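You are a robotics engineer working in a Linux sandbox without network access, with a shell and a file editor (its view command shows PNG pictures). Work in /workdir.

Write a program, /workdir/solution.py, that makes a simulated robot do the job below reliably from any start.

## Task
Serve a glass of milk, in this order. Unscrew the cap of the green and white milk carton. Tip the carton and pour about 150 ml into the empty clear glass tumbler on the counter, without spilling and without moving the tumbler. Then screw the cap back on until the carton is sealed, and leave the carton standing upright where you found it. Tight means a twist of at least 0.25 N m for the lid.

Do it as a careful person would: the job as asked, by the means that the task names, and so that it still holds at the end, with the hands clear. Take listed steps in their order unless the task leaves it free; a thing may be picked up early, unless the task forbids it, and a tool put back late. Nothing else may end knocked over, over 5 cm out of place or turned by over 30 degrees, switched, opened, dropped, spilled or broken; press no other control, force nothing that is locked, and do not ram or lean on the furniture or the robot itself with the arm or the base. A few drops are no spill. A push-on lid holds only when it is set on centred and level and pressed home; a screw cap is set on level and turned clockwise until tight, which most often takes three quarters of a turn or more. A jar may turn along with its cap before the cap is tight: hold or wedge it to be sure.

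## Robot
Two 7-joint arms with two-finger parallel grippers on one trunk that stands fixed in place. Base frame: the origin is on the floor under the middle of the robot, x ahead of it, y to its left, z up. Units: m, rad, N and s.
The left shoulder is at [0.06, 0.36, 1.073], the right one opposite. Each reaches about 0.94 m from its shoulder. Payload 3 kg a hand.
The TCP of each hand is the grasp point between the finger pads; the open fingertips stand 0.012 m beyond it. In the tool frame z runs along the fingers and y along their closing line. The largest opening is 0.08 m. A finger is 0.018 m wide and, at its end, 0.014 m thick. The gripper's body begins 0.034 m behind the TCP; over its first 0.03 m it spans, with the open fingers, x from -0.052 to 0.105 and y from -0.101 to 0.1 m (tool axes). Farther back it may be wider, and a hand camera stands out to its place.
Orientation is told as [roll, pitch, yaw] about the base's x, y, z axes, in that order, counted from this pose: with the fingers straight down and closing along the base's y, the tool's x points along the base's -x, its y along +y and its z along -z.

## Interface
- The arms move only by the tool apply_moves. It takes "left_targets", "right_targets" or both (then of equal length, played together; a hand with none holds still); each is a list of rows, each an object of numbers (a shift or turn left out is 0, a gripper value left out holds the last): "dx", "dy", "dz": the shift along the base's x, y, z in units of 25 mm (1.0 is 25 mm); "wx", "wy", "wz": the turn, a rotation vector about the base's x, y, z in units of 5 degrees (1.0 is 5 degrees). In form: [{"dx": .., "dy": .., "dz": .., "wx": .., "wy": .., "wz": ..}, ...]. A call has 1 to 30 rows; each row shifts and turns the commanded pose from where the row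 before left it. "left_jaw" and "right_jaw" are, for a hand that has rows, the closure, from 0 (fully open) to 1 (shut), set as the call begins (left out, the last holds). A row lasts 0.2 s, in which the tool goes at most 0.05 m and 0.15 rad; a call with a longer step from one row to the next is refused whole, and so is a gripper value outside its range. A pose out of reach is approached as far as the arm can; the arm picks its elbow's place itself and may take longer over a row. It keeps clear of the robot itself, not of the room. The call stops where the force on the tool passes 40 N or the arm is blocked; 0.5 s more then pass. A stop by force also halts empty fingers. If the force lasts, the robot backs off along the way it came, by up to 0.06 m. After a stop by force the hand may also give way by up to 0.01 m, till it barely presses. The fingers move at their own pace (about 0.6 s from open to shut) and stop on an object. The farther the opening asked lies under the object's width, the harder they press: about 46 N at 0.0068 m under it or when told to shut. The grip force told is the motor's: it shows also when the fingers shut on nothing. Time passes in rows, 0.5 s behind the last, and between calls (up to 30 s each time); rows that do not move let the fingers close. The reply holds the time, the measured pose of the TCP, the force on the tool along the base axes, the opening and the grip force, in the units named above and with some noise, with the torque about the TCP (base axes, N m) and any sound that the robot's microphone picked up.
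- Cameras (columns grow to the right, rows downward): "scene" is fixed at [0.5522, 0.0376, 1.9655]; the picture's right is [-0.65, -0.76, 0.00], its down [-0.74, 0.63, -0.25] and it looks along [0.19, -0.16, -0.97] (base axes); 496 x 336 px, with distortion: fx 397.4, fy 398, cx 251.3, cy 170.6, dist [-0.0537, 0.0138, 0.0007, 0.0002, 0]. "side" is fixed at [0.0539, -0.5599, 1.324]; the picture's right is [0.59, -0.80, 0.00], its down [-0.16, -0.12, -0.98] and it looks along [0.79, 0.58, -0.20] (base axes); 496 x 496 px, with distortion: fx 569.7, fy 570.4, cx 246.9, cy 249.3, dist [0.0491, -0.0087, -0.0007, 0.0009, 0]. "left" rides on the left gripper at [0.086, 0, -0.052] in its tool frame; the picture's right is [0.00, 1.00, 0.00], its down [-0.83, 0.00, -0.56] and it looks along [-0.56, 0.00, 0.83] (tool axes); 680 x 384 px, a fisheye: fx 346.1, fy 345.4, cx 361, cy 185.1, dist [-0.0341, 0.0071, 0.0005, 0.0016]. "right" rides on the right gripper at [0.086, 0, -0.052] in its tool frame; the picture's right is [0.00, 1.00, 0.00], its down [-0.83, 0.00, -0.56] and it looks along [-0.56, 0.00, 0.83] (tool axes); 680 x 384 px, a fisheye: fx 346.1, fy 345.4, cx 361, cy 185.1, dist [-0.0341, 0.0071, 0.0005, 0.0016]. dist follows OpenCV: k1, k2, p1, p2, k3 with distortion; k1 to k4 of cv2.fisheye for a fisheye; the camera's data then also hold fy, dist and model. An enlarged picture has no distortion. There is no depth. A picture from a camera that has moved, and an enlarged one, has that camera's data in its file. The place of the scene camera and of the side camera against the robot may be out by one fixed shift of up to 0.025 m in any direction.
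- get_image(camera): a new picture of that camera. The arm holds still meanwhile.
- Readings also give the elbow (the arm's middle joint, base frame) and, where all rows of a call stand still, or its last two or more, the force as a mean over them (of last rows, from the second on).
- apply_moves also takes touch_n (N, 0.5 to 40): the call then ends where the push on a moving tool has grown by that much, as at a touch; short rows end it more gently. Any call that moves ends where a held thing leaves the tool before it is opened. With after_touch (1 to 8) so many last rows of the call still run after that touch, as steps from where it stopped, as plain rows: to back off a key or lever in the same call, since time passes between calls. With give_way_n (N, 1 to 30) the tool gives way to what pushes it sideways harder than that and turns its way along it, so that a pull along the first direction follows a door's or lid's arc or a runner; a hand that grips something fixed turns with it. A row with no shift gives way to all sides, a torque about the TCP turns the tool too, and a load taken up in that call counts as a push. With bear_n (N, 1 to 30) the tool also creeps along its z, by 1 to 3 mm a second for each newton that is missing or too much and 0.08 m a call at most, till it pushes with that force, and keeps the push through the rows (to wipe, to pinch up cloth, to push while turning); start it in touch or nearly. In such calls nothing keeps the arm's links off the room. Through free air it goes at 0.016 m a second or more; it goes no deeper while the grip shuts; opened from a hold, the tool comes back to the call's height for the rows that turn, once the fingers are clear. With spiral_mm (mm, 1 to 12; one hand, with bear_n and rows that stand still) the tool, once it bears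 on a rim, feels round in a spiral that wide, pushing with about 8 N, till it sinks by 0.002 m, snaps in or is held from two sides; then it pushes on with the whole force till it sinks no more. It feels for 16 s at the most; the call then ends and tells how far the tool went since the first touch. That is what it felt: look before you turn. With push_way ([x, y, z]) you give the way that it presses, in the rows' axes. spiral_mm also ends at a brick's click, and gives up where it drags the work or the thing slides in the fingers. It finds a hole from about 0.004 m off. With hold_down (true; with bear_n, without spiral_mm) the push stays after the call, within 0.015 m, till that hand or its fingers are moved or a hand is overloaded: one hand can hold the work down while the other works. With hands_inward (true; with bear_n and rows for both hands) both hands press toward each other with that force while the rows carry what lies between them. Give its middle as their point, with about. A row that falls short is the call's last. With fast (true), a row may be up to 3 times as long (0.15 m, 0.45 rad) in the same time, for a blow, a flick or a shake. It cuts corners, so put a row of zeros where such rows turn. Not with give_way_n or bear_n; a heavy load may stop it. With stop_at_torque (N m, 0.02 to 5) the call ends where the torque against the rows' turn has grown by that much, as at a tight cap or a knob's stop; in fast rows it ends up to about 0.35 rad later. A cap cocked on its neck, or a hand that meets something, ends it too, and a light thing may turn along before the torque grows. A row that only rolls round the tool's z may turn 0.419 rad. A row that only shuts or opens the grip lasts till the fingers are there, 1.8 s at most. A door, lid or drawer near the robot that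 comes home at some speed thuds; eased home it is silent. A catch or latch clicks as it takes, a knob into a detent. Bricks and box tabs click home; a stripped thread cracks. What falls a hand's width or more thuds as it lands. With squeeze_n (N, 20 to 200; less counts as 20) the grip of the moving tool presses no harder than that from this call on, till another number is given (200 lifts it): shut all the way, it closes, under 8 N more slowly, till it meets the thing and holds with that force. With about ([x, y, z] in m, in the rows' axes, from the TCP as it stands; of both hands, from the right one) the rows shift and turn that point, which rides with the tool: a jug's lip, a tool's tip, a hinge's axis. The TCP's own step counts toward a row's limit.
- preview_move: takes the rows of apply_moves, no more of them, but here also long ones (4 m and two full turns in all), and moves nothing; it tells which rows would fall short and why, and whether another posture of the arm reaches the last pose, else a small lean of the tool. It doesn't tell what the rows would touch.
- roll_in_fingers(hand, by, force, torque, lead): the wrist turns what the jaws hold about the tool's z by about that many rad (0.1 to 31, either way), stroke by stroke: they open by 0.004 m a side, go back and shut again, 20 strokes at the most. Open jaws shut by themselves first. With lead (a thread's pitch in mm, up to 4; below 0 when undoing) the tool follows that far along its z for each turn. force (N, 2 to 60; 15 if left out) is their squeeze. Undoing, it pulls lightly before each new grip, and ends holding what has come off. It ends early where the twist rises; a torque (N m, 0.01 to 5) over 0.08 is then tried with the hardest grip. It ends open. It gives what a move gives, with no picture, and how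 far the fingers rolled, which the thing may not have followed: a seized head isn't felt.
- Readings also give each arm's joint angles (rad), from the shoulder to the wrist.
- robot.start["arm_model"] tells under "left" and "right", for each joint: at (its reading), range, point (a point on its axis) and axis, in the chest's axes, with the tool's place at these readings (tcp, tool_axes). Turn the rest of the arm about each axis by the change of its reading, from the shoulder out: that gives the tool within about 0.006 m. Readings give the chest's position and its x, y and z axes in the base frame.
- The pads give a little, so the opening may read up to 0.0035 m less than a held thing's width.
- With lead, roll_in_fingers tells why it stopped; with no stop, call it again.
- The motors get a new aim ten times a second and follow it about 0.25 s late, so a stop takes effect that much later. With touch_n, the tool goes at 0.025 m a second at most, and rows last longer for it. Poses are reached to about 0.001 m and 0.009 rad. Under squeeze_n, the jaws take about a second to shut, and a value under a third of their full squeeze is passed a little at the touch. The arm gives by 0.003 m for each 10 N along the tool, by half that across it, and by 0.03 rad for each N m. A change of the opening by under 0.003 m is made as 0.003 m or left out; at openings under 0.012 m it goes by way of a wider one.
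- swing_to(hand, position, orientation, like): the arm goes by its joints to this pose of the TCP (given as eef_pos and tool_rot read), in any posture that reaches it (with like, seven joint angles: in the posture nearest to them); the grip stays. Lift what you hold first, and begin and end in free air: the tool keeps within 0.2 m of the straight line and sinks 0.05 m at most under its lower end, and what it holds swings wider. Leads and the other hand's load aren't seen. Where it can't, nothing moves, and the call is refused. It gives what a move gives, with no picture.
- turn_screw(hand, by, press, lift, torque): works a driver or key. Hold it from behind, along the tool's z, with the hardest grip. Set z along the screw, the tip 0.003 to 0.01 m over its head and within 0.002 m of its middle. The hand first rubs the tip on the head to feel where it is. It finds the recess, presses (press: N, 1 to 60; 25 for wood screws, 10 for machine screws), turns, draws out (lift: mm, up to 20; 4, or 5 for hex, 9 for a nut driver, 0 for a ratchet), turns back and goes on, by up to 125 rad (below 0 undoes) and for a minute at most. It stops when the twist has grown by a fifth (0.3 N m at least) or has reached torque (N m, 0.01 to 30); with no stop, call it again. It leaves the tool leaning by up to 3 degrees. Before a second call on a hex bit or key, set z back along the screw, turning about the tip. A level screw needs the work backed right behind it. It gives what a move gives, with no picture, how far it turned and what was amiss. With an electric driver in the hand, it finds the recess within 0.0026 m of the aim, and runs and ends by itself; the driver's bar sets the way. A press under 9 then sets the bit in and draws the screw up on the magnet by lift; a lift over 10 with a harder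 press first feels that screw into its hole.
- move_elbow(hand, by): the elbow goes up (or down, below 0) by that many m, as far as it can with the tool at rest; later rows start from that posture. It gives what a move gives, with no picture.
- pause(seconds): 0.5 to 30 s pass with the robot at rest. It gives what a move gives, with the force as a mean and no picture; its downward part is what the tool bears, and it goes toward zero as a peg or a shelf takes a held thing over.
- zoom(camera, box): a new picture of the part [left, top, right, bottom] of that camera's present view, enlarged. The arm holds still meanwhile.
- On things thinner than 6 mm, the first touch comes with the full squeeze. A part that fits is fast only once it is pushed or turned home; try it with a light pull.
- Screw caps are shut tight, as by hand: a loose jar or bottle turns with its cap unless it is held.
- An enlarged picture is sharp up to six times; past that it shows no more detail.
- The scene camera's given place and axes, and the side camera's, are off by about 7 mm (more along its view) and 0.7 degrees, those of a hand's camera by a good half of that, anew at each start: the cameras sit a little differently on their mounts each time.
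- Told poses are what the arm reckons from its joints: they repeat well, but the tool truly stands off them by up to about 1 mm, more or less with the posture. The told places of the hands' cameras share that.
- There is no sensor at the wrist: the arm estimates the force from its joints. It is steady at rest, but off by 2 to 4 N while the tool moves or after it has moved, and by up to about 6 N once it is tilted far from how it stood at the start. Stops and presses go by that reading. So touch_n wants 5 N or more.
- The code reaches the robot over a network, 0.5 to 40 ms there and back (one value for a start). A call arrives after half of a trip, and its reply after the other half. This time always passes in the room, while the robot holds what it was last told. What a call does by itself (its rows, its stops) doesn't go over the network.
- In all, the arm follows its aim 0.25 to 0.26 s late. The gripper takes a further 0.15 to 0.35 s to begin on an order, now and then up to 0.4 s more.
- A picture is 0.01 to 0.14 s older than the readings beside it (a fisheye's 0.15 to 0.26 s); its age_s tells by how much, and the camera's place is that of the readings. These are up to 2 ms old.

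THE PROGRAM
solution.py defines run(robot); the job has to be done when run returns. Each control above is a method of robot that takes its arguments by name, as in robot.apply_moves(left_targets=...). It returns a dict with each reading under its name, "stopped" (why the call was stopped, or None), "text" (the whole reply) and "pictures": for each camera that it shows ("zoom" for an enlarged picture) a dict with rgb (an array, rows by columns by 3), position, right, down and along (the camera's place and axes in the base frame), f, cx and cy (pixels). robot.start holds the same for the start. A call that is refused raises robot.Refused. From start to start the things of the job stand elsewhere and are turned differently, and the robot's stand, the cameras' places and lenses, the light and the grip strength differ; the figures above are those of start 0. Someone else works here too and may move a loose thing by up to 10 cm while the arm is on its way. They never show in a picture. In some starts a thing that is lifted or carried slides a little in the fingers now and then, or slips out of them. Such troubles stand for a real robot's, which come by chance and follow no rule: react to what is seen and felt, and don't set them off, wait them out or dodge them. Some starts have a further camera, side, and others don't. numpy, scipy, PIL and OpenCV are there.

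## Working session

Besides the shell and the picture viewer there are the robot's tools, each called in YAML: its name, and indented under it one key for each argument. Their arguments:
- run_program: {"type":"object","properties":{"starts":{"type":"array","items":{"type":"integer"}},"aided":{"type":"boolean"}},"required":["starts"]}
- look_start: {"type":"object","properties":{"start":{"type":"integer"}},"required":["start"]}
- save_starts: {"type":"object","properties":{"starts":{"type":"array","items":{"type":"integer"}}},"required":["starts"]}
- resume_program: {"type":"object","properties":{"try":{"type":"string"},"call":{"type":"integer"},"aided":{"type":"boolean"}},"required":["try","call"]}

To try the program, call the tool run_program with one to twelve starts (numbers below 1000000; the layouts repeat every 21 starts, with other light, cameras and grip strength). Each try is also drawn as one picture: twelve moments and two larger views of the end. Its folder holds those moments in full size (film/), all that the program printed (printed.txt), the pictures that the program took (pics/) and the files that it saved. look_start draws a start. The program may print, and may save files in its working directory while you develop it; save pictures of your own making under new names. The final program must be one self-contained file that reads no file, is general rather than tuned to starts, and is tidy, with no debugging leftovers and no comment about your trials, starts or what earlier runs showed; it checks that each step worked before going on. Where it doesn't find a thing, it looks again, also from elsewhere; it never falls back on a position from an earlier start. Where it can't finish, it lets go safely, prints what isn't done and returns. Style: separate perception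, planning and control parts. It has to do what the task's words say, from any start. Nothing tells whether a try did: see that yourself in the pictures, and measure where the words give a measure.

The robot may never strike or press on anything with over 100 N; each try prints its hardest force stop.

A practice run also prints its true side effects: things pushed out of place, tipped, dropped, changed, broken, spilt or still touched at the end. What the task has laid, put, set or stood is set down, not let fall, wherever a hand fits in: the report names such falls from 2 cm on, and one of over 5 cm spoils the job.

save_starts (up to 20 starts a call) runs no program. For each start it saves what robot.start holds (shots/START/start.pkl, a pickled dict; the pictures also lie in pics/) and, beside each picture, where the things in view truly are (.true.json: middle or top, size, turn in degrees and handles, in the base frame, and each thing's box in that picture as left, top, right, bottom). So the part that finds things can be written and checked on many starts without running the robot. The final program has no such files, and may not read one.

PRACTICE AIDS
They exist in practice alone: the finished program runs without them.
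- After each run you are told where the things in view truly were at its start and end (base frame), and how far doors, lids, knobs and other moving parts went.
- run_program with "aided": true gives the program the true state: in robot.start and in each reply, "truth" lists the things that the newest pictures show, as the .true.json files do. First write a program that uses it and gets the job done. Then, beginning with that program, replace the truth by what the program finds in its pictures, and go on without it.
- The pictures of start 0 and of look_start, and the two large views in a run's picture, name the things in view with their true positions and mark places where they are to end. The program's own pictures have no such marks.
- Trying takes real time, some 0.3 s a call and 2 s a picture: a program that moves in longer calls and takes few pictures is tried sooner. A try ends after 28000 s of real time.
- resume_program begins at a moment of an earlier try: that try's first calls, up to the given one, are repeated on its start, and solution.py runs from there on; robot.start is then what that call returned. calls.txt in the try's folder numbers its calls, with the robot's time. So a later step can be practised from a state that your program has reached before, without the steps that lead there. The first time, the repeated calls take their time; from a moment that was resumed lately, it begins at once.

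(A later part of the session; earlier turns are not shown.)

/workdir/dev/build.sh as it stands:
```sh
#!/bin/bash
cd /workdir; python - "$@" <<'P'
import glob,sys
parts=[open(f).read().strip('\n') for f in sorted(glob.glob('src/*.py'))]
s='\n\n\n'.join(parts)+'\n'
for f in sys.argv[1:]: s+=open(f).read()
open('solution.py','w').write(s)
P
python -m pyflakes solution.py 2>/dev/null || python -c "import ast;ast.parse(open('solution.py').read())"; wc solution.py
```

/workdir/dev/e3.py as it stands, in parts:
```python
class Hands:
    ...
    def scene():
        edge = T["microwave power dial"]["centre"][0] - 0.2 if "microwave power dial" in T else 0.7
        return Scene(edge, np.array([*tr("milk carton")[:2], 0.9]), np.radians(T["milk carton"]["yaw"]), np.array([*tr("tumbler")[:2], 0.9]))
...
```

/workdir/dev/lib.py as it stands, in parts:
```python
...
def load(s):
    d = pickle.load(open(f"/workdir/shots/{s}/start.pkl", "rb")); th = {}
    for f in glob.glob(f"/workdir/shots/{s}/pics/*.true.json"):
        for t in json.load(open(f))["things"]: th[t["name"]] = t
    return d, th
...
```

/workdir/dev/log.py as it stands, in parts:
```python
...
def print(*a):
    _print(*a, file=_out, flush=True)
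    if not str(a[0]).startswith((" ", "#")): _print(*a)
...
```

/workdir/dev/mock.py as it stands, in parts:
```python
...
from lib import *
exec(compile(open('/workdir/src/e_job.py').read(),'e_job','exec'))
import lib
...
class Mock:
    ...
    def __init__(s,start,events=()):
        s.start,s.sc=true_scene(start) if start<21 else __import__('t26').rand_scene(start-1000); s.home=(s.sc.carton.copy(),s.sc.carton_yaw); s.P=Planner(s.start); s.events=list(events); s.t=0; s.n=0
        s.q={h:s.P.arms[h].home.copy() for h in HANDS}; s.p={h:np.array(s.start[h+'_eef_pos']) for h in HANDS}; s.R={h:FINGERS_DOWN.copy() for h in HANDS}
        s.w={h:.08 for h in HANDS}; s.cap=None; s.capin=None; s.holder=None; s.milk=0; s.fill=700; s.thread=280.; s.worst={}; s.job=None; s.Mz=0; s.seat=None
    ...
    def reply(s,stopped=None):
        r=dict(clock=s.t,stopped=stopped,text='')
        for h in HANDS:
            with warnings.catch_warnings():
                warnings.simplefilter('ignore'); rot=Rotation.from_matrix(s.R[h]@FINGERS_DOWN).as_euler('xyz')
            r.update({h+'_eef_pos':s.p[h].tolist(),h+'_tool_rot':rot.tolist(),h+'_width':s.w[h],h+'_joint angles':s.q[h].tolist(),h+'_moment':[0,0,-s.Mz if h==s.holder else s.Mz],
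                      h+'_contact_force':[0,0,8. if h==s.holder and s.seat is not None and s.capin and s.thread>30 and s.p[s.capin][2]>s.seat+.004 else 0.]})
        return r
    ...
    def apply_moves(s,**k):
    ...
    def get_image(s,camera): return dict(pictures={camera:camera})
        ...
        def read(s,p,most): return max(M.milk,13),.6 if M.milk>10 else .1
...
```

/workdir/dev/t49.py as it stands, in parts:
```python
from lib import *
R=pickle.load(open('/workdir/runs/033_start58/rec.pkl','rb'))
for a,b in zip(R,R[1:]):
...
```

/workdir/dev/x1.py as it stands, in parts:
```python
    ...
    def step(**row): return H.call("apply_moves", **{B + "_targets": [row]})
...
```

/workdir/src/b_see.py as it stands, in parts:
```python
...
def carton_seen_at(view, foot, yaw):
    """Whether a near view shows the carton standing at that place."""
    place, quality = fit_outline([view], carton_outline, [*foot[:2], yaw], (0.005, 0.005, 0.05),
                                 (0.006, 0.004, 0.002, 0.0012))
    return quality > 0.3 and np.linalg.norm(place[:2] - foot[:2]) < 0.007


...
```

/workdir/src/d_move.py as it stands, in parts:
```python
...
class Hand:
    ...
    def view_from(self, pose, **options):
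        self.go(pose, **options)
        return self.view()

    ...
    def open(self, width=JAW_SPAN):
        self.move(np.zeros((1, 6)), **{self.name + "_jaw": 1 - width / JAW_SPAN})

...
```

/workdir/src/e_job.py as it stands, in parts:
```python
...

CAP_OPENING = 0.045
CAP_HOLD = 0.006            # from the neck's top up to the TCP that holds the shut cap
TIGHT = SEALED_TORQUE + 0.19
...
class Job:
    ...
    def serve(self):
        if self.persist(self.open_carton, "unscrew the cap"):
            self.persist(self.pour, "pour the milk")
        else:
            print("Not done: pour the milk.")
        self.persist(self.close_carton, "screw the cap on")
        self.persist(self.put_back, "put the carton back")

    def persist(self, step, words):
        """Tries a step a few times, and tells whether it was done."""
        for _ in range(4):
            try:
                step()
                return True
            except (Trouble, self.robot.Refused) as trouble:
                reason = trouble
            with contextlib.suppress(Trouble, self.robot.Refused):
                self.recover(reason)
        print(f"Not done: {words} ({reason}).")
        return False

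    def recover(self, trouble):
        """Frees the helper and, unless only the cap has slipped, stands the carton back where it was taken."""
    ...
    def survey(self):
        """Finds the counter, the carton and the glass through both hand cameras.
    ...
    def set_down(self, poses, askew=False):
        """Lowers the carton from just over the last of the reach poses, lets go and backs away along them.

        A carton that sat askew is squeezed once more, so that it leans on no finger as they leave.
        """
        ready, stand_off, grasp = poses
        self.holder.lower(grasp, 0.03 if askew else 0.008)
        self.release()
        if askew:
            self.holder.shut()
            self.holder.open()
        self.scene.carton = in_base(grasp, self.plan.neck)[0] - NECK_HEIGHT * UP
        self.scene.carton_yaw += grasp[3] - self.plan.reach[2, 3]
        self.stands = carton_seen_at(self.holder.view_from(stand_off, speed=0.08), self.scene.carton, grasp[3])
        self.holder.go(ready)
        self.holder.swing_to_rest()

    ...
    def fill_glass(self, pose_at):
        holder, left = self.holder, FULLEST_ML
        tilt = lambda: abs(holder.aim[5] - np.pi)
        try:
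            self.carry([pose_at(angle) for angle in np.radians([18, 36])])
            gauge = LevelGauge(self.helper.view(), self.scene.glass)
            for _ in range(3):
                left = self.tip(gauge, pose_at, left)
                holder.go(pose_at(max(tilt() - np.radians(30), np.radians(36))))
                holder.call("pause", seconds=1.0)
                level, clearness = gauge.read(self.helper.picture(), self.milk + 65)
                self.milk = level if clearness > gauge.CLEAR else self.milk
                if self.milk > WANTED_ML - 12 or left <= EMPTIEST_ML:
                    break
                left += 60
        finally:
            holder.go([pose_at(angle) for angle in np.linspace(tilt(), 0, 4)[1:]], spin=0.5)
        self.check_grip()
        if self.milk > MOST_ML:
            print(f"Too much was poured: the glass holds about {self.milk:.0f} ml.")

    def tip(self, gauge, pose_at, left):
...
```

```bash
cd /workdir/runs; cat > /tmp/slipview.py <<'E'
import pickle,sys,cv2,numpy as np
r=pickle.load(open(sys.argv[1]+'/rec.pkl','rb')); a,b=int(sys.argv[2]),int(sys.argv[3])
ims=[]
for e in r:
    if a<=e['n']<=b:
        rep=e['rep']; h=sys.argv[4]
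        print(e['n'],e['name'],e['tag'][-30:],rep.get('clock'),rep.get(h+'_eef_pos'),rep.get(h+'_tool_rot'),'F',rep.get(h+'_contact_force'),'M',rep.get(h+'_moment'),rep.get(h+'_width'),[l for l in rep['text'].split('\n') if 'sound' in l or 'hear' in l], list(e['pics']))
        for c,p in e['pics'].items():
            im=cv2.imdecode(p['rgb'],1)[...,::-1].copy()
            im=cv2.resize(im,(int(im.shape[1]*300/im.shape[0]),300))
            im=np.pad(im,((0,0),(0,532-im.shape[1]),(0,0)))
            cv2.putText(im,f"{e['n']} {c} {rep.get('clock')}",(5,20),0,0.7,(0,0,255),2); ims.append(im)
while len(ims)%3: ims.append(np.zeros_like(ims[0]))
cv2.imwrite('/workdir/v/slip.png',np.vstack([np.hstack(ims[i:i+3]) for i in range(0,len(ims),3)]))
E
python /tmp/slipview.py 037_start207 35 62 left
```

```text
35 get_image arton/take_carton/reach_carton None None None F None M None None [] ['scene']
36 apply_moves arton/take_carton/reach_carton 79.4 [0.7806, 0.0028, 1.0391] [0.996, 1.567, -1.621] F [-1.9, 0.1, -1.3] M [0.01, -0.23, -0.39] 0.08 [] []
37 apply_moves carton/move_carton/take_carton 80.9 [0.7806, 0.0027, 1.0395] [1.183, 1.567, -1.436] F [-1.8, -0.6, -1.5] M [0.06, -0.29, -0.34] 0.0667 [] []
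38 get_image carton/move_carton/take_carton None None None F None M None None [] ['left']
39 apply_moves open_carton/move_carton/carry 82.3 [0.7806, 0.0026, 1.0589] [-2.958, 1.569, 0.707] F [1.5, -1.9, -8.9] M [0.08, -0.05, -0.23] 0.0667 [] []
40 get_image open_carton/move_carton/carry None None None F None M None None [] ['left']
41 apply_moves open_carton/move_carton/carry 85.0 [0.7594, 0.051, 1.0648] [1.665, 1.546, -0.962] F [0.8, -4.9, 2.4] M [-0.39, -0.35, -0.52] 0.0675 [] []
42 get_image open_carton/move_carton/carry None None None F None M None None [] ['left']
43 apply_moves recover 87.3 [0.7594, 0.051, 1.0648] [1.669, 1.546, -0.957] F [0.6, -4.9, 2.2] M [-0.41, -0.38, -0.53] 0.0675 [] []
44 apply_moves recover 88.1 [0.7594, 0.051, 1.0648] [1.67, 1.546, -0.955] F [0.5, -4.8, 2.4] M [-0.39, -0.35, -0.52] 0.0675 [] []
45 apply_moves recover 88.8 [0.7594, 0.051, 1.0648] [1.679, 1.546, -0.946] F [1.3, -5.0, 1.8] M [-0.48, -0.39, -0.51] 0.0675 [] []
46 apply_moves recover 89.9 [0.7604, 0.0554, 1.0777] [-1.431, 1.548, 2.234] F [0.4, -1.0, -9.9] M [0.06, -0.13, -0.22] 0.0675 [] []
47 apply_moves recover 90.7 [0.7599, 0.0522, 1.0821] [-1.744, 1.567, 1.92] F [-1.0, -1.4, -10.9] M [0.21, -0.1, -0.41] 0.0671 [] []
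48 apply_moves recover 91.4 [0.7601, 0.0522, 1.0818] [-1.836, 1.567, 1.829] F [-0.5, -1.0, -10.8] M [0.21, -0.03, -0.35] 0.0671 [] []
49 apply_moves recover 93.1 [0.78, 0.003, 1.0824] [1.719, 1.571, -0.908] F [-1.4, 0.5, -9.2] M [-0.06, -0.01, -0.52] 0.0671 [] []
50 apply_moves recover/set_down 95.5 [0.7813, 0.003, 1.0649] [2.714, 1.571, 0.098] F [1.2, -1.7, -5.5] M [0.17, -0.07, -0.22] 0.0671 [] []
51 apply_moves recover/set_down 96.4 [0.7807, 0.0032, 1.0663] [2.194, 1.567, -0.424] F [2.2, -3.4, -0.5] M [0.12, -0.18, -0.08] 0.08 [] []
52 apply_moves recover/set_down 98.0 [0.7808, 0.0029, 1.0652] [1.918, 1.566, -0.702] F [1.5, -3.6, -2.7] M [-0.03, -0.26, -0.22] 0.0671 [] []
53 apply_moves recover/set_down 99.1 [0.7806, 0.0031, 1.0653] [1.902, 1.564, -0.718] F [1.3, -4.0, -2.3] M [0.2, -0.09, -0.14] 0.08 [] []
54 apply_moves recover/set_down 101.8 [0.6673, -0.0616, 1.0396] [-1.688, 1.571, 1.976] F [-1.7, -1.2, -1.6] M [0.06, -0.16, -0.27] 0.08 [] []
55 get_image recover/set_down None None None F None M None None [] ['left']
56 apply_moves recover/set_down 103.8 [0.6394, -0.0766, 1.2003] [-1.108, 1.571, 2.555] F [-1.3, 0.9, -2.7] M [0.1, -0.22, -0.59] 0.08 [] []
57 swing_to recover/set_down 106.5 [0.4196, 0.4202, 1.32] [-0.003, 0.002, -0.295] F [0.1, -1.7, 1.0] M [0.37, 0.12, -0.15] 0.08 [] []
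58 apply_moves open_carton/move_carton/survey 107.3 [0.4199, 0.4199, 1.32] [0.005, -0.001, -0.305] F [1.3, -0.8, 1.4] M [0.15, 0.15, -0.13] 0.08 [] []
59 apply_moves open_carton/move_carton/survey 108.0 [0.4201, 0.4199, 1.3199] [0.005, -0.001, -0.305] F [1.5, -0.8, 1.3] M [0.16, 0.16, -0.13] 0.08 [] []
60 get_image open_carton/move_carton/survey None None None F None M None None [] ['scene']
61 apply_moves open_carton/move_carton/survey 110.3 [0.5592, 0.2081, 1.3109] [0.002, -0.346, -0.433] F [-2.3, 0.3, 0.1] M [0.15, -0.01, -0.14] 0.08 [] []
62 get_image open_carton/move_carton/survey None None None F None M None None [] ['left']
```

View /workdir/v/slip.png

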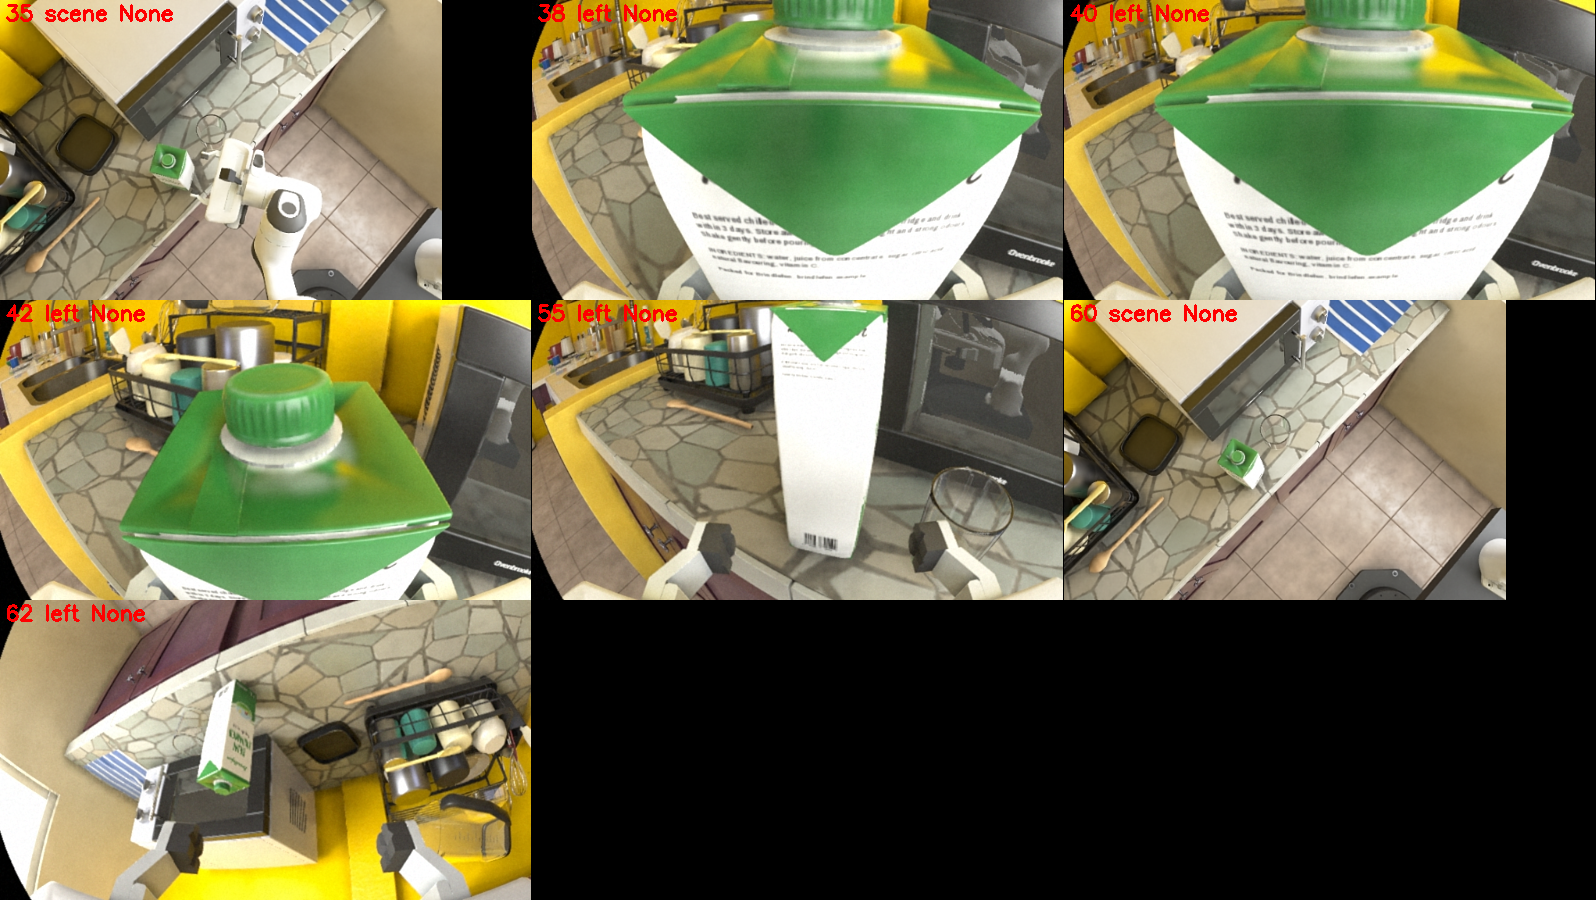

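```bash
cd /workdir/runs; cat > /tmp/pp.py <<'E'
import pickle,sys,cv2,numpy as np
r=pickle.load(open(sys.argv[1]+'/rec.pkl','rb')); ns=[int(x) for x in sys.argv[2:]]
ims=[]
for n in ns:
    e=r[n]
    for c,p in e['pics'].items():
        im=cv2.imdecode(p['rgb'],1)[...,::-1].copy()
        if c=='scene': im=cv2.resize(im[100:292,60:400],(680,384),interpolation=cv2.INTER_CUBIC)
        cv2.putText(im,f"{e['n']} {c}",(5,20),0,0.7,(0,0,255),2); ims.append(im)
cv2.imwrite('/workdir/v/slip.png',np.vstack([np.hstack(ims[i:i+2]) for i in range(0,len(ims),2)]))
E
python /tmp/pp.py 037_start207 32 55 30 60; sed -n 40,62p 037_start207/log.txt | cut -c1-200
```

```text
    [84 154.6] find_glass [ 0.797  -0.1356  0.9   ] m=4.21 err [nan nan] (1.1s)
    [84 154.6] find_edge 0.700 
   [84 154.6] plan left cost 0.71 neck 0.093 yaw 14 end [ 0.58   -0.02    1.06    0.7418] cap_yaw 0.58 move False (3.0s)
   [84 154.6] > take_carton
    [86 169.9] swing left off [-0.0372 -0.0024  0.0433  0.0011 -0.0069  0.0082  0.0001] 
    [86 169.9] > reach_carton
     [87 169.9] carton_unmoved True  
     [89 172.1] carton_seen_at True  
     [90 172.1] carton_unmoved True  
     [92 173.9] carton_unmoved True  
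    [94 177.9] shut left 0.0663 51.0 
   [95 177.9] > carry
    [97 179.4] update q=1.00 [0. 0.] 0.0  
    [99 180.9] update q=0.99 [0. 0.] 0.0  
    [101 184.4] update q=0.97 [-0.3  0. ] -1.9  (0.9s)
    [104 188.3] update q=0.95 [-0.3  0. ] -1.9  
  [106 192.5] > sight_neck
   [107 192.5] update q=0.98 [-0.3  0. ] -1.9  
   [109 195.2] find_spout [-0.9  1.5  0.2] q=0.50 
   [111 200.8] find_spout [-2.  -0.1  0.3] q=0.61 
   [112 200.8] update q=0.98 [-0.3  0.1] -1.9  
  [112 200.8] sight_neck [ 0.5822 -0.0159  1.153 ] carton-true err [nan nan nan]   (0.6s)
  [115 239.3] roll_in_fingers STOP: it has come off its thread and is still held
```

View /workdir/v/slip.png

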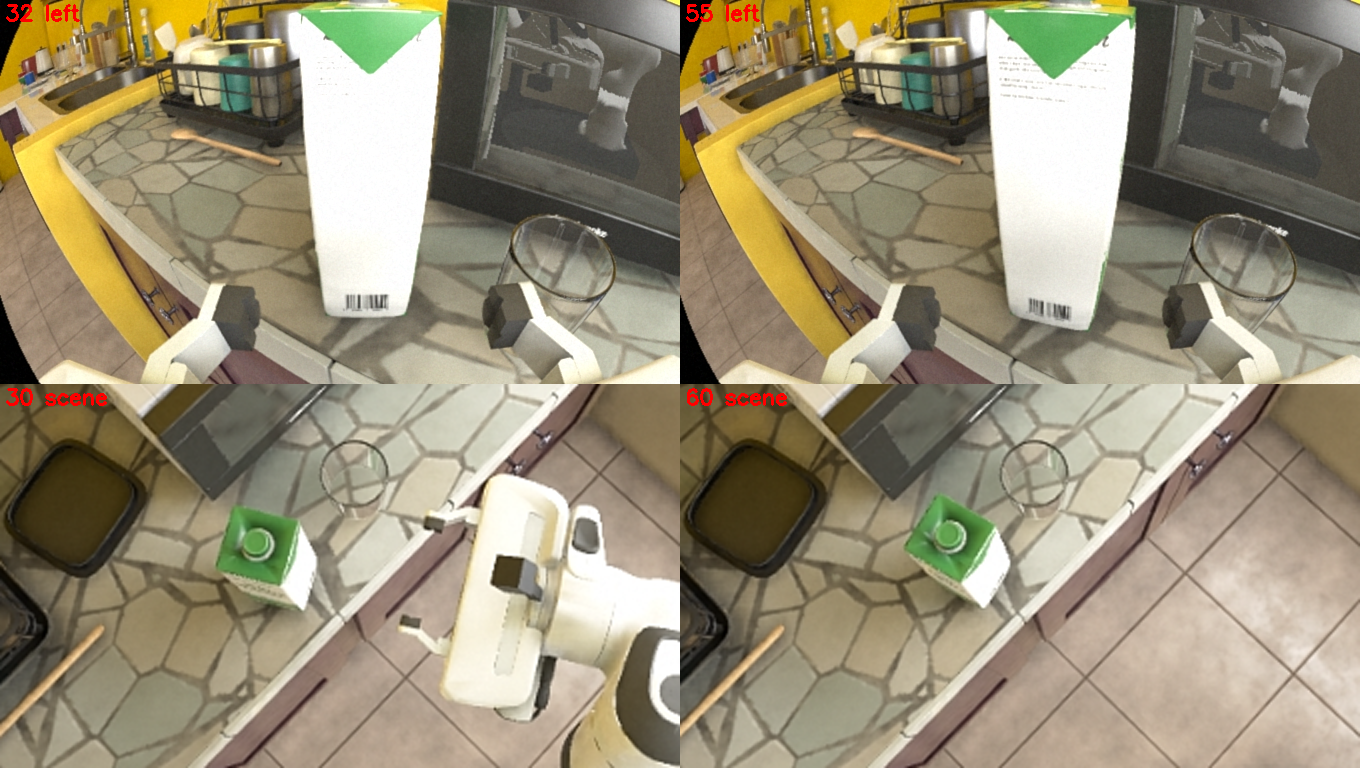

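```bash
cd /workdir; cat > solution.py <<'E'
import numpy as np
def run(robot):
    def show(tag):
        r = robot.get_image(camera="left")
        for t in r.get("truth") or []:
            if "carton" in t["name"]: print(tag, t["centre"], t["yaw"], t["tilt"])
    def say(r): print("   ", r["left_eef_pos"], r["left_contact_force"], r["left_width"])
    show("start")
    say(robot.apply_moves(left_targets=[{}], left_jaw=0.0)); show("opened")
    say(robot.apply_moves(left_targets=[{}], left_jaw=1.0)); show("shut")
    say(robot.apply_moves(left_targets=[{}], left_jaw=0.0)); show("opened")
    d = np.array([-0.1133, -0.0647, -0.0257]) / 0.025 / 13
    for k in range(8):
        say(robot.apply_moves(left_targets=[dict(dx=d[0], dy=d[1], dz=d[2])])); show(f"back {k}")
E
```

```text
(no output)
```

resume_program:
  try: "037_start207"
  call: 50
  aided: true

```text
start 207: the program ran to its end; ended at 106 s after 23 calls; force stops 0; side effects: none; picture: runs/038_start207/film.png
truly, at the start (base frame, m): milk carton middle [0.784, 0.005, 1.016], turned 30.0 degrees; tumbler middle [0.797, -0.135, 0.946], turned 43.0 degrees; microwave power dial middle [0.9, -0.403, 1.094], turned to 180.0 degrees (shut 0.0, open 180.0); lid middle [0.784, 0.005, 1.131], turned 30.0 degrees; microwave timer dial middle [0.9, -0.403, 0.997], turned to 0.0 degrees (shut 0.0, open 300.0); microwave door middle [0.928, -0.174, 1.041], turned to 0.0 degrees (shut 0.0, open 100.0)
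truly, at the end (base frame, m): milk carton middle [0.78, -0.01, 1.016], turned 12.0 degrees; tumbler middle [0.797, -0.135, 0.946], turned 43.0 degrees; lid middle [0.78, -0.01, 1.131], turned 12.0 degrees; microwave door middle [0.928, -0.174, 1.041], turned to 0.0 degrees (shut 0.0, open 100.0); black pitcher lid middle [1.04, 0.125, 0.91], turned -78.0 degrees; steel tumbler middle [0.978, 0.278, 0.999], turned -90.0 degrees; microwave power dial middle [0.9, -0.403, 1.094], turned to 180.0 degrees (shut 0.0, open 180.0); microwave timer dial middle [0.9, -0.403, 0.997], turned to 0.0 degrees (shut 0.0, open 300.0); microwave turntable middle [1.094, -0.182, 0.948], turned to 0.0 degrees (shut 0.0, open 90.0)
truly, parts that move: microwave power dial turns from 0 (shut) to 180 (open) degrees: 180 at the start, 180 to 180 on the way, 180 at the end; microwave timer dial turns from 0 (shut) to 300 (open) degrees: 0 at the start, 0 to 0 on the way, 0 at the end; microwave door turns from 0 (shut) to 100 (open) degrees: 0 at the start, 0 to 0 on the way, 0 at the end; microwave turntable turns from 0 (shut) to 90 (open) degrees: 0 at the start, 0 to 0 on the way, 0 at the end
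start [0.784, 0.002, 1.018] 30.0 3
    [0.7806, 0.0031, 1.0662] [0.9, -2.3, 0.1] 0.08
opened [0.785, -0.002, 1.017] 30.0 1
    [0.7804, 0.0033, 1.0656] [0.9, -2.7, -2.8] 0.0671
shut [0.783, 0.002, 1.018] 30.0 3
    [0.7806, 0.0031, 1.0647] [0.2, -2.3, -0.9] 0.08
opened [0.785, -0.001, 1.017] 30.0 1
    [0.7721, -0.0018, 1.0631] [-1.2, -2.5, -0.8] 0.08
back 0 [0.785, -0.002, 1.017] 28.0 1
    [0.7632, -0.0069, 1.061] [2.3, -1.2, -0.3] 0.08
back 1 [0.783, -0.003, 1.017] 24.0 1
    [0.7539, -0.0122, 1.0597] [-0.1, -2.7, -0.3] 0.08
back 2 [0.782, -0.006, 1.017] 17.0 1
    [0.7452, -0.0169, 1.0563] [0.7, 0.2, -2.1] 0.08
back 3 [0.78, -0.01, 1.016] 12.0 0
    [0.7369, -0.0215, 1.0554] [-1.0, -0.1, -2.4] 0.08
back 4 [0.78, -0.01, 1.016] 12.0 0
    [0.7285, -0.0265, 1.0532] [-1.2, 0.8, -2.2] 0.08
back 5 [0.78, -0.01, 1.016] 12.0 0
    [0.7192, -0.0316, 1.0515] [0.2, 1.3, -2.3] 0.08
back 6 [0.78, -0.01, 1.016] 12.0 0
    [0.7108, -0.0367, 1.0489] [-1.4, -1.6, -2.0] 0.08
back 7 [0.78, -0.01, 1.016] 12.0 0
```

```bash
cd /workdir; cp -r src src_bak_2; python - <<'E'
p='src/e_job.py'; s=open(p).read()
def rep(a,b):
    global s
    assert s.count(a)==1,a
    s=s.replace(a,b)
rep('''        self.persist(self.put_back, "put the carton back")
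''','''        self.persist(self.put_back, "put the carton back")
        print(f"The glass holds about {self.milk:.0f} ml.")
''')
rep('''        for _ in range(4):
            try:
                step()
                return True
            except (Trouble, self.robot.Refused) as trouble:
                reason = trouble
            with contextlib.suppress(Trouble, self.robot.Refused):
                self.recover(reason)
        print(f"Not done: {words} ({reason}).")
        return False
''','''        for _ in range(ATTEMPTS):
            try:
                step()
                return True
            except (Trouble, self.robot.Refused) as trouble:
                print(f"An attempt to {words} was broken off: {trouble}.")
                with contextlib.suppress(Trouble, self.robot.Refused):
                    self.recover(trouble)
        print(f"Not done: {words}.")
        return False
''')
rep('''CAP_OPENING = 0.045
''','''ATTEMPTS = 6                # at each step of the job
CAP_OPENING = 0.045
''')
rep('''        A carton that sat askew is squeezed once more, so that it leans on no finger as they leave.
''','''        A carton that sat askew is squeezed straight once more.  It may still lean on a finger and be dragged
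        along, so its place counts as unknown till the next survey.
''')
rep('''        self.stands = carton_seen_at(self.holder.view_from(stand_off, speed=0.08), self.scene.carton, grasp[3])
''','''        view = self.holder.view_from(stand_off, speed=0.08)
        self.stands = not askew and carton_seen_at(view, self.scene.carton, grasp[3])
''')
rep('''            print(f"Too much was poured: the glass holds about {self.milk:.0f} ml.")
''','''            print("Too much milk was poured.")
''')
open(p,'w').write(s)
E
diff -r src src_bak_2; dev/build.sh; awk 'length>120' solution.py | wc -l; grep -n -E "pickle|open\(\"|Spy|truth|development" solution.py; sed -n 1,40p dev/mock.py
```

```text
diff -r src/e_job.py src_bak_2/e_job.py
5d4
< ATTEMPTS = 6                # at each step of the job
39d37
<         print(f"The glass holds about {self.milk:.0f} ml.")
43c41
<         for _ in range(ATTEMPTS):
---
>         for _ in range(4):
48,51c46,49
<                 print(f"An attempt to {words} was broken off: {trouble}.")
<                 with contextlib.suppress(Trouble, self.robot.Refused):
<                     self.recover(trouble)
<         print(f"Not done: {words}.")
---
>                 reason = trouble
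>             with contextlib.suppress(Trouble, self.robot.Refused):
>                 self.recover(reason)
>         print(f"Not done: {words} ({reason}).")
198,199c196
<         A carton that sat askew is squeezed straight once more.  It may still lean on a finger and be dragged
<         along, so its place counts as unknown till the next survey.
---
>         A carton that sat askew is squeezed once more, so that it leans on no finger as they leave.
209,210c206
<         view = self.holder.view_from(stand_off, speed=0.08)
<         self.stands = not askew and carton_seen_at(view, self.scene.carton, grasp[3])
---
>         self.stands = carton_seen_at(self.holder.view_from(stand_off, speed=0.08), self.scene.carton, grasp[3])
442c438
<             print("Too much milk was poured.")
---
>             print(f"Too much was poured: the glass holds about {self.milk:.0f} ml.")
 1642  9756 81957 solution.py
0
"""Kinematic stand-in for the robot: checks row limits, reach and clearances along whatever the job executes."""
import sys
from lib import *
exec(compile(open('/workdir/src/e_job.py').read(),'e_job','exec'))
import lib
class Refused(Exception): pass
class Mock:
    Refused=Refused
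    def __init__(s,start,events=()):
        s.start,s.sc=true_scene(start) if start<21 else __import__('t26').rand_scene(start-1000); s.home=(s.sc.carton.copy(),s.sc.carton_yaw); s.P=Planner(s.start); s.events=list(events); s.t=0; s.n=0
        s.q={h:s.P.arms[h].home.copy() for h in HANDS}; s.p={h:np.array(s.start[h+'_eef_pos']) for h in HANDS}; s.R={h:FINGERS_DOWN.copy() for h in HANDS}
        s.w={h:.08 for h in HANDS}; s.cap=None; s.capin=None; s.holder=None; s.milk=0; s.fill=700; s.thread=280.; s.worst={}; s.job=None; s.Mz=0; s.seat=None
    def where(s):
        f=sys._getframe(); o=[]
        while f:
            if f.f_code.co_filename=='e_job' and f.f_code.co_name not in('serve','persist','run','<listcomp>','<lambda>'): o.append(f.f_code.co_name)
            f=f.f_back
        return '/'.join(o[::-1])
    def fire(s,kind):
        w=s.where()
        for e in s.events:
            if e[0]==kind and e[1] in w:
                if e[2]>0: e[2]-=1; return False
                s.events.remove(e); print('   event',kind,'in',w); return True
    def reply(s,stopped=None):
        r=dict(clock=s.t,stopped=stopped,text='')
        for h in HANDS:
            with warnings.catch_warnings():
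                warnings.simplefilter('ignore'); rot=Rotation.from_matrix(s.R[h]@FINGERS_DOWN).as_euler('xyz')
            r.update({h+'_eef_pos':s.p[h].tolist(),h+'_tool_rot':rot.tolist(),h+'_width':s.w[h],h+'_joint angles':s.q[h].tolist(),h+'_moment':[0,0,-s.Mz if h==s.holder else s.Mz],
                      h+'_contact_force':[0,0,8. if h==s.holder and s.seat is not None and s.capin and s.thread>30 and s.p[s.capin][2]>s.seat+.004 else 0.]})
        return r
    def pose(s,h):
        a=Rotation.from_matrix(s.R[h]@FINGERS_DOWN)
        with warnings.catch_warnings():
            warnings.simplefilter('ignore'); e=a.as_euler('ZYZ')*[1,-1,-1]
        return np.r_[s.p[h],e]
    def check(s,h):
        arm=s.P.arms[h]; path,free=arm.follow(s.q[h],s.pose(h)[None,None]); s.q[h]=path[0,-1]
        c,r=body_balls(arm,path,s.pose(h)[None,None]); keep=np.ones(len(r),bool)
```

```bash
cd /workdir/dev; sed -n '/__main__/,$p' mock.py; nproc; (OMP_NUM_THREADS=1 timeout 560 python mock.py ev 3 2>&1 | cut -c1-200 | tail -90)
```

```text
if __name__=='__main__':
    if sys.argv[1]=='ev':
        for ev in ([('move','reach',1)],[('slip','hold_carton',0)],[('slip','sight',1)],[('slip','visit',1)],[('slip','tip',0)],[('slip','close_carton/sight',0)],[('slip','put_back',1)],[('slide','sight',1),('slide','visit',1)],
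                   [('drop','park',2)],[('drop','fetch',4)],[('capmove','fetch',0)],[('miss','start',0)]*2,[('glass','pour',0)],[('rim','visit',1)]): play(int(sys.argv[2]),ev)
    else:
        for s in sys.argv[1:]: play(int(s))
2
   event move in open_carton/hold_carton/move_carton/take_carton/reach_carton
The glass holds about 143 ml.
3 [('move', 'reach', 1)] t=352 calls 159 milk 143 thread 288 held None off [-0.    0.05] -0.00 left []
      {'free': (0.411, 'right', 'open_carton'), 'gap': (0.008, 'left', 'pour/visit_glass/fill_glass/tip'), 'apart': (0.028, 'right', 'open_carton')}
   event slip in open_carton/hold_carton/move_carton/carry/check_grip
An attempt to unscrew the cap was broken off: what the left hand held has slipped.
The glass holds about 143 ml.
3 [('slip', 'hold_carton', 0)] t=370 calls 174 milk 143 thread 288 held None off [-0. -0.] -0.00 left []
      {'free': (0.411, 'right', 'open_carton'), 'gap': (0.008, 'left', 'pour/visit_glass/fill_glass/tip'), 'apart': (0.028, 'right', 'open_carton')}
   event slip in open_carton/sight_neck/check_grip
An attempt to unscrew the cap was broken off: what the left hand held has slipped.
The glass holds about 143 ml.
3 [('slip', 'sight', 1)] t=400 calls 181 milk 143 thread 288 held None off [-0. -0.] -0.00 left []
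      {'free': (0.411, 'right', 'open_carton'), 'gap': (0.008, 'left', 'pour/visit_glass/fill_glass/tip'), 'apart': (0.028, 'right', 'open_carton')}
   event slip in pour/visit_glass/carry/check_grip
An attempt to pour the milk was broken off: what the left hand held has slipped.
The glass holds about 143 ml.
3 [('slip', 'visit', 1)] t=394 calls 181 milk 143 thread 288 held None off [-0. -0.] -0.00 left []
      {'free': (0.411, 'right', 'open_carton'), 'gap': (0.008, 'left', 'pour/visit_glass/fill_glass/tip'), 'apart': (0.028, 'right', 'open_carton')}
   event slip in pour/visit_glass/fill_glass/tip/check_grip
An attempt to pour the milk was broken off: what the left hand held has slipped.
The glass holds about 143 ml.
3 [('slip', 'tip', 0)] t=406 calls 189 milk 143 thread 288 held None off [-0. -0.] -0.00 left []
      {'free': (0.411, 'right', 'open_carton'), 'gap': (0.008, 'left', 'pour/visit_glass/fill_glass/tip'), 'apart': (0.028, 'right', 'open_carton')}
   event slip in close_carton/sight_neck/check_grip
An attempt to screw the cap on was broken off: what the left hand held has slipped.
The glass holds about 143 ml.
3 [('slip', 'close_carton/sight', 0)] t=421 calls 197 milk 143 thread 288 held None off [-0. -0.] -0.00 left []
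      {'free': (0.411, 'right', 'open_carton'), 'gap': (0.008, 'left', 'pour/visit_glass/fill_glass/tip'), 'apart': (0.028, 'right', 'open_carton')}
   event slip in put_back/carry/check_grip
An attempt to put the carton back was broken off: what the left hand held has slipped.
The glass holds about 143 ml.
3 [('slip', 'put_back', 1)] t=346 calls 163 milk 143 thread 288 held None off [-0. -0.] -0.00 left []
      {'free': (0.411, 'right', 'open_carton'), 'gap': (0.008, 'left', 'pour/visit_glass/fill_glass/tip'), 'apart': (0.028, 'right', 'open_carton')}
   event slide in open_carton/sight_neck/check_grip
   event slide in pour/visit_glass/carry/check_grip
The glass holds about 144 ml.
3 [('slide', 'sight', 1), ('slide', 'visit', 1)] t=301 calls 144 milk 144 thread 288 held None off [-0.009 -0.011] -0.00 left []
      {'free': (0.411, 'right', 'open_carton'), 'gap': (0.005, 'left', 'pour/visit_glass/fill_glass/tip'), 'apart': (0.018, 'right', 'open_carton')}
   event drop in open_carton/park_cap
An attempt to unscrew the cap was broken off: what the right hand held has slipped.
The glass holds about 143 ml.
3 [('drop', 'park', 2)] t=283 calls 139 milk 143 thread 288 held None off [-0. -0.] -0.00 left []
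      {'free': (0.411, 'right', 'open_carton'), 'gap': (0.008, 'left', 'pour/visit_glass/fill_glass/tip'), 'apart': (0.028, 'right', 'open_carton')}
   event drop in close_carton/fetch_cap
An attempt to screw the cap on was broken off: what the right hand held has slipped.
The glass holds about 143 ml.
3 [('drop', 'fetch', 4)] t=321 calls 159 milk 143 thread 288 held None off [-0. -0.] -0.00 left []
      {'free': (0.411, 'right', 'open_carton'), 'gap': (0.008, 'left', 'pour/visit_glass/fill_glass/tip'), 'apart': (0.028, 'right', 'open_carton')}
   event capmove in close_carton/fetch_cap
The glass holds about 143 ml.
3 [('capmove', 'fetch', 0)] t=303 calls 147 milk 143 thread 288 held None off [-0. -0.] -0.00 left []
      {'free': (0.411, 'right', 'open_carton'), 'gap': (0.008, 'left', 'pour/visit_glass/fill_glass/tip'), 'apart': (0.028, 'right', 'open_carton')}
   event miss in close_carton/start_thread
   event miss in close_carton/start_thread
The glass holds about 143 ml.
3 [('miss', 'start', 0), ('miss', 'start', 0)] t=298 calls 146 milk 143 thread 288 held None off [-0. -0.] -0.00 left []
      {'free': (0.411, 'right', 'open_carton'), 'gap': (0.008, 'left', 'pour/visit_glass/fill_glass/tip'), 'apart': (0.028, 'right', 'open_carton')}
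   event glass in pour
An attempt to pour the milk was broken off: the glass is not seen in its place.
The glass holds about 143 ml.
3 [('glass', 'pour', 0)] t=389 calls 178 milk 143 thread 288 held None off [-0. -0.] -0.00 left []
      {'free': (0.316, 'left', 'pour/visit_glass/fill_glass'), 'gap': (0.008, 'left', 'pour/visit_glass/fill_glass/tip'), 'apart': (0.028, 'right', 'open_carton')}
   event rim in pour/visit_glass
The glass holds about 143 ml.
3 [('rim', 'visit', 1)] t=314 calls 149 milk 143 thread 288 held None off [-0. -0.] -0.00 left []
      {'free': (0.411, 'right', 'open_carton'), 'gap': (0.008, 'left', 'pour/visit_glass/fill_glass/tip'), 'apart': (0.028, 'right', 'open_carton')}
```

```bash
cd /workdir; dev/build.sh; md5sum solution.py; tail -5 solution.py
```

```text
 1642  9756 81957 solution.py
ef23d794367084da4af3b14374d167f4  solution.py
                    return left


def run(robot):
    Job(robot).serve()
```

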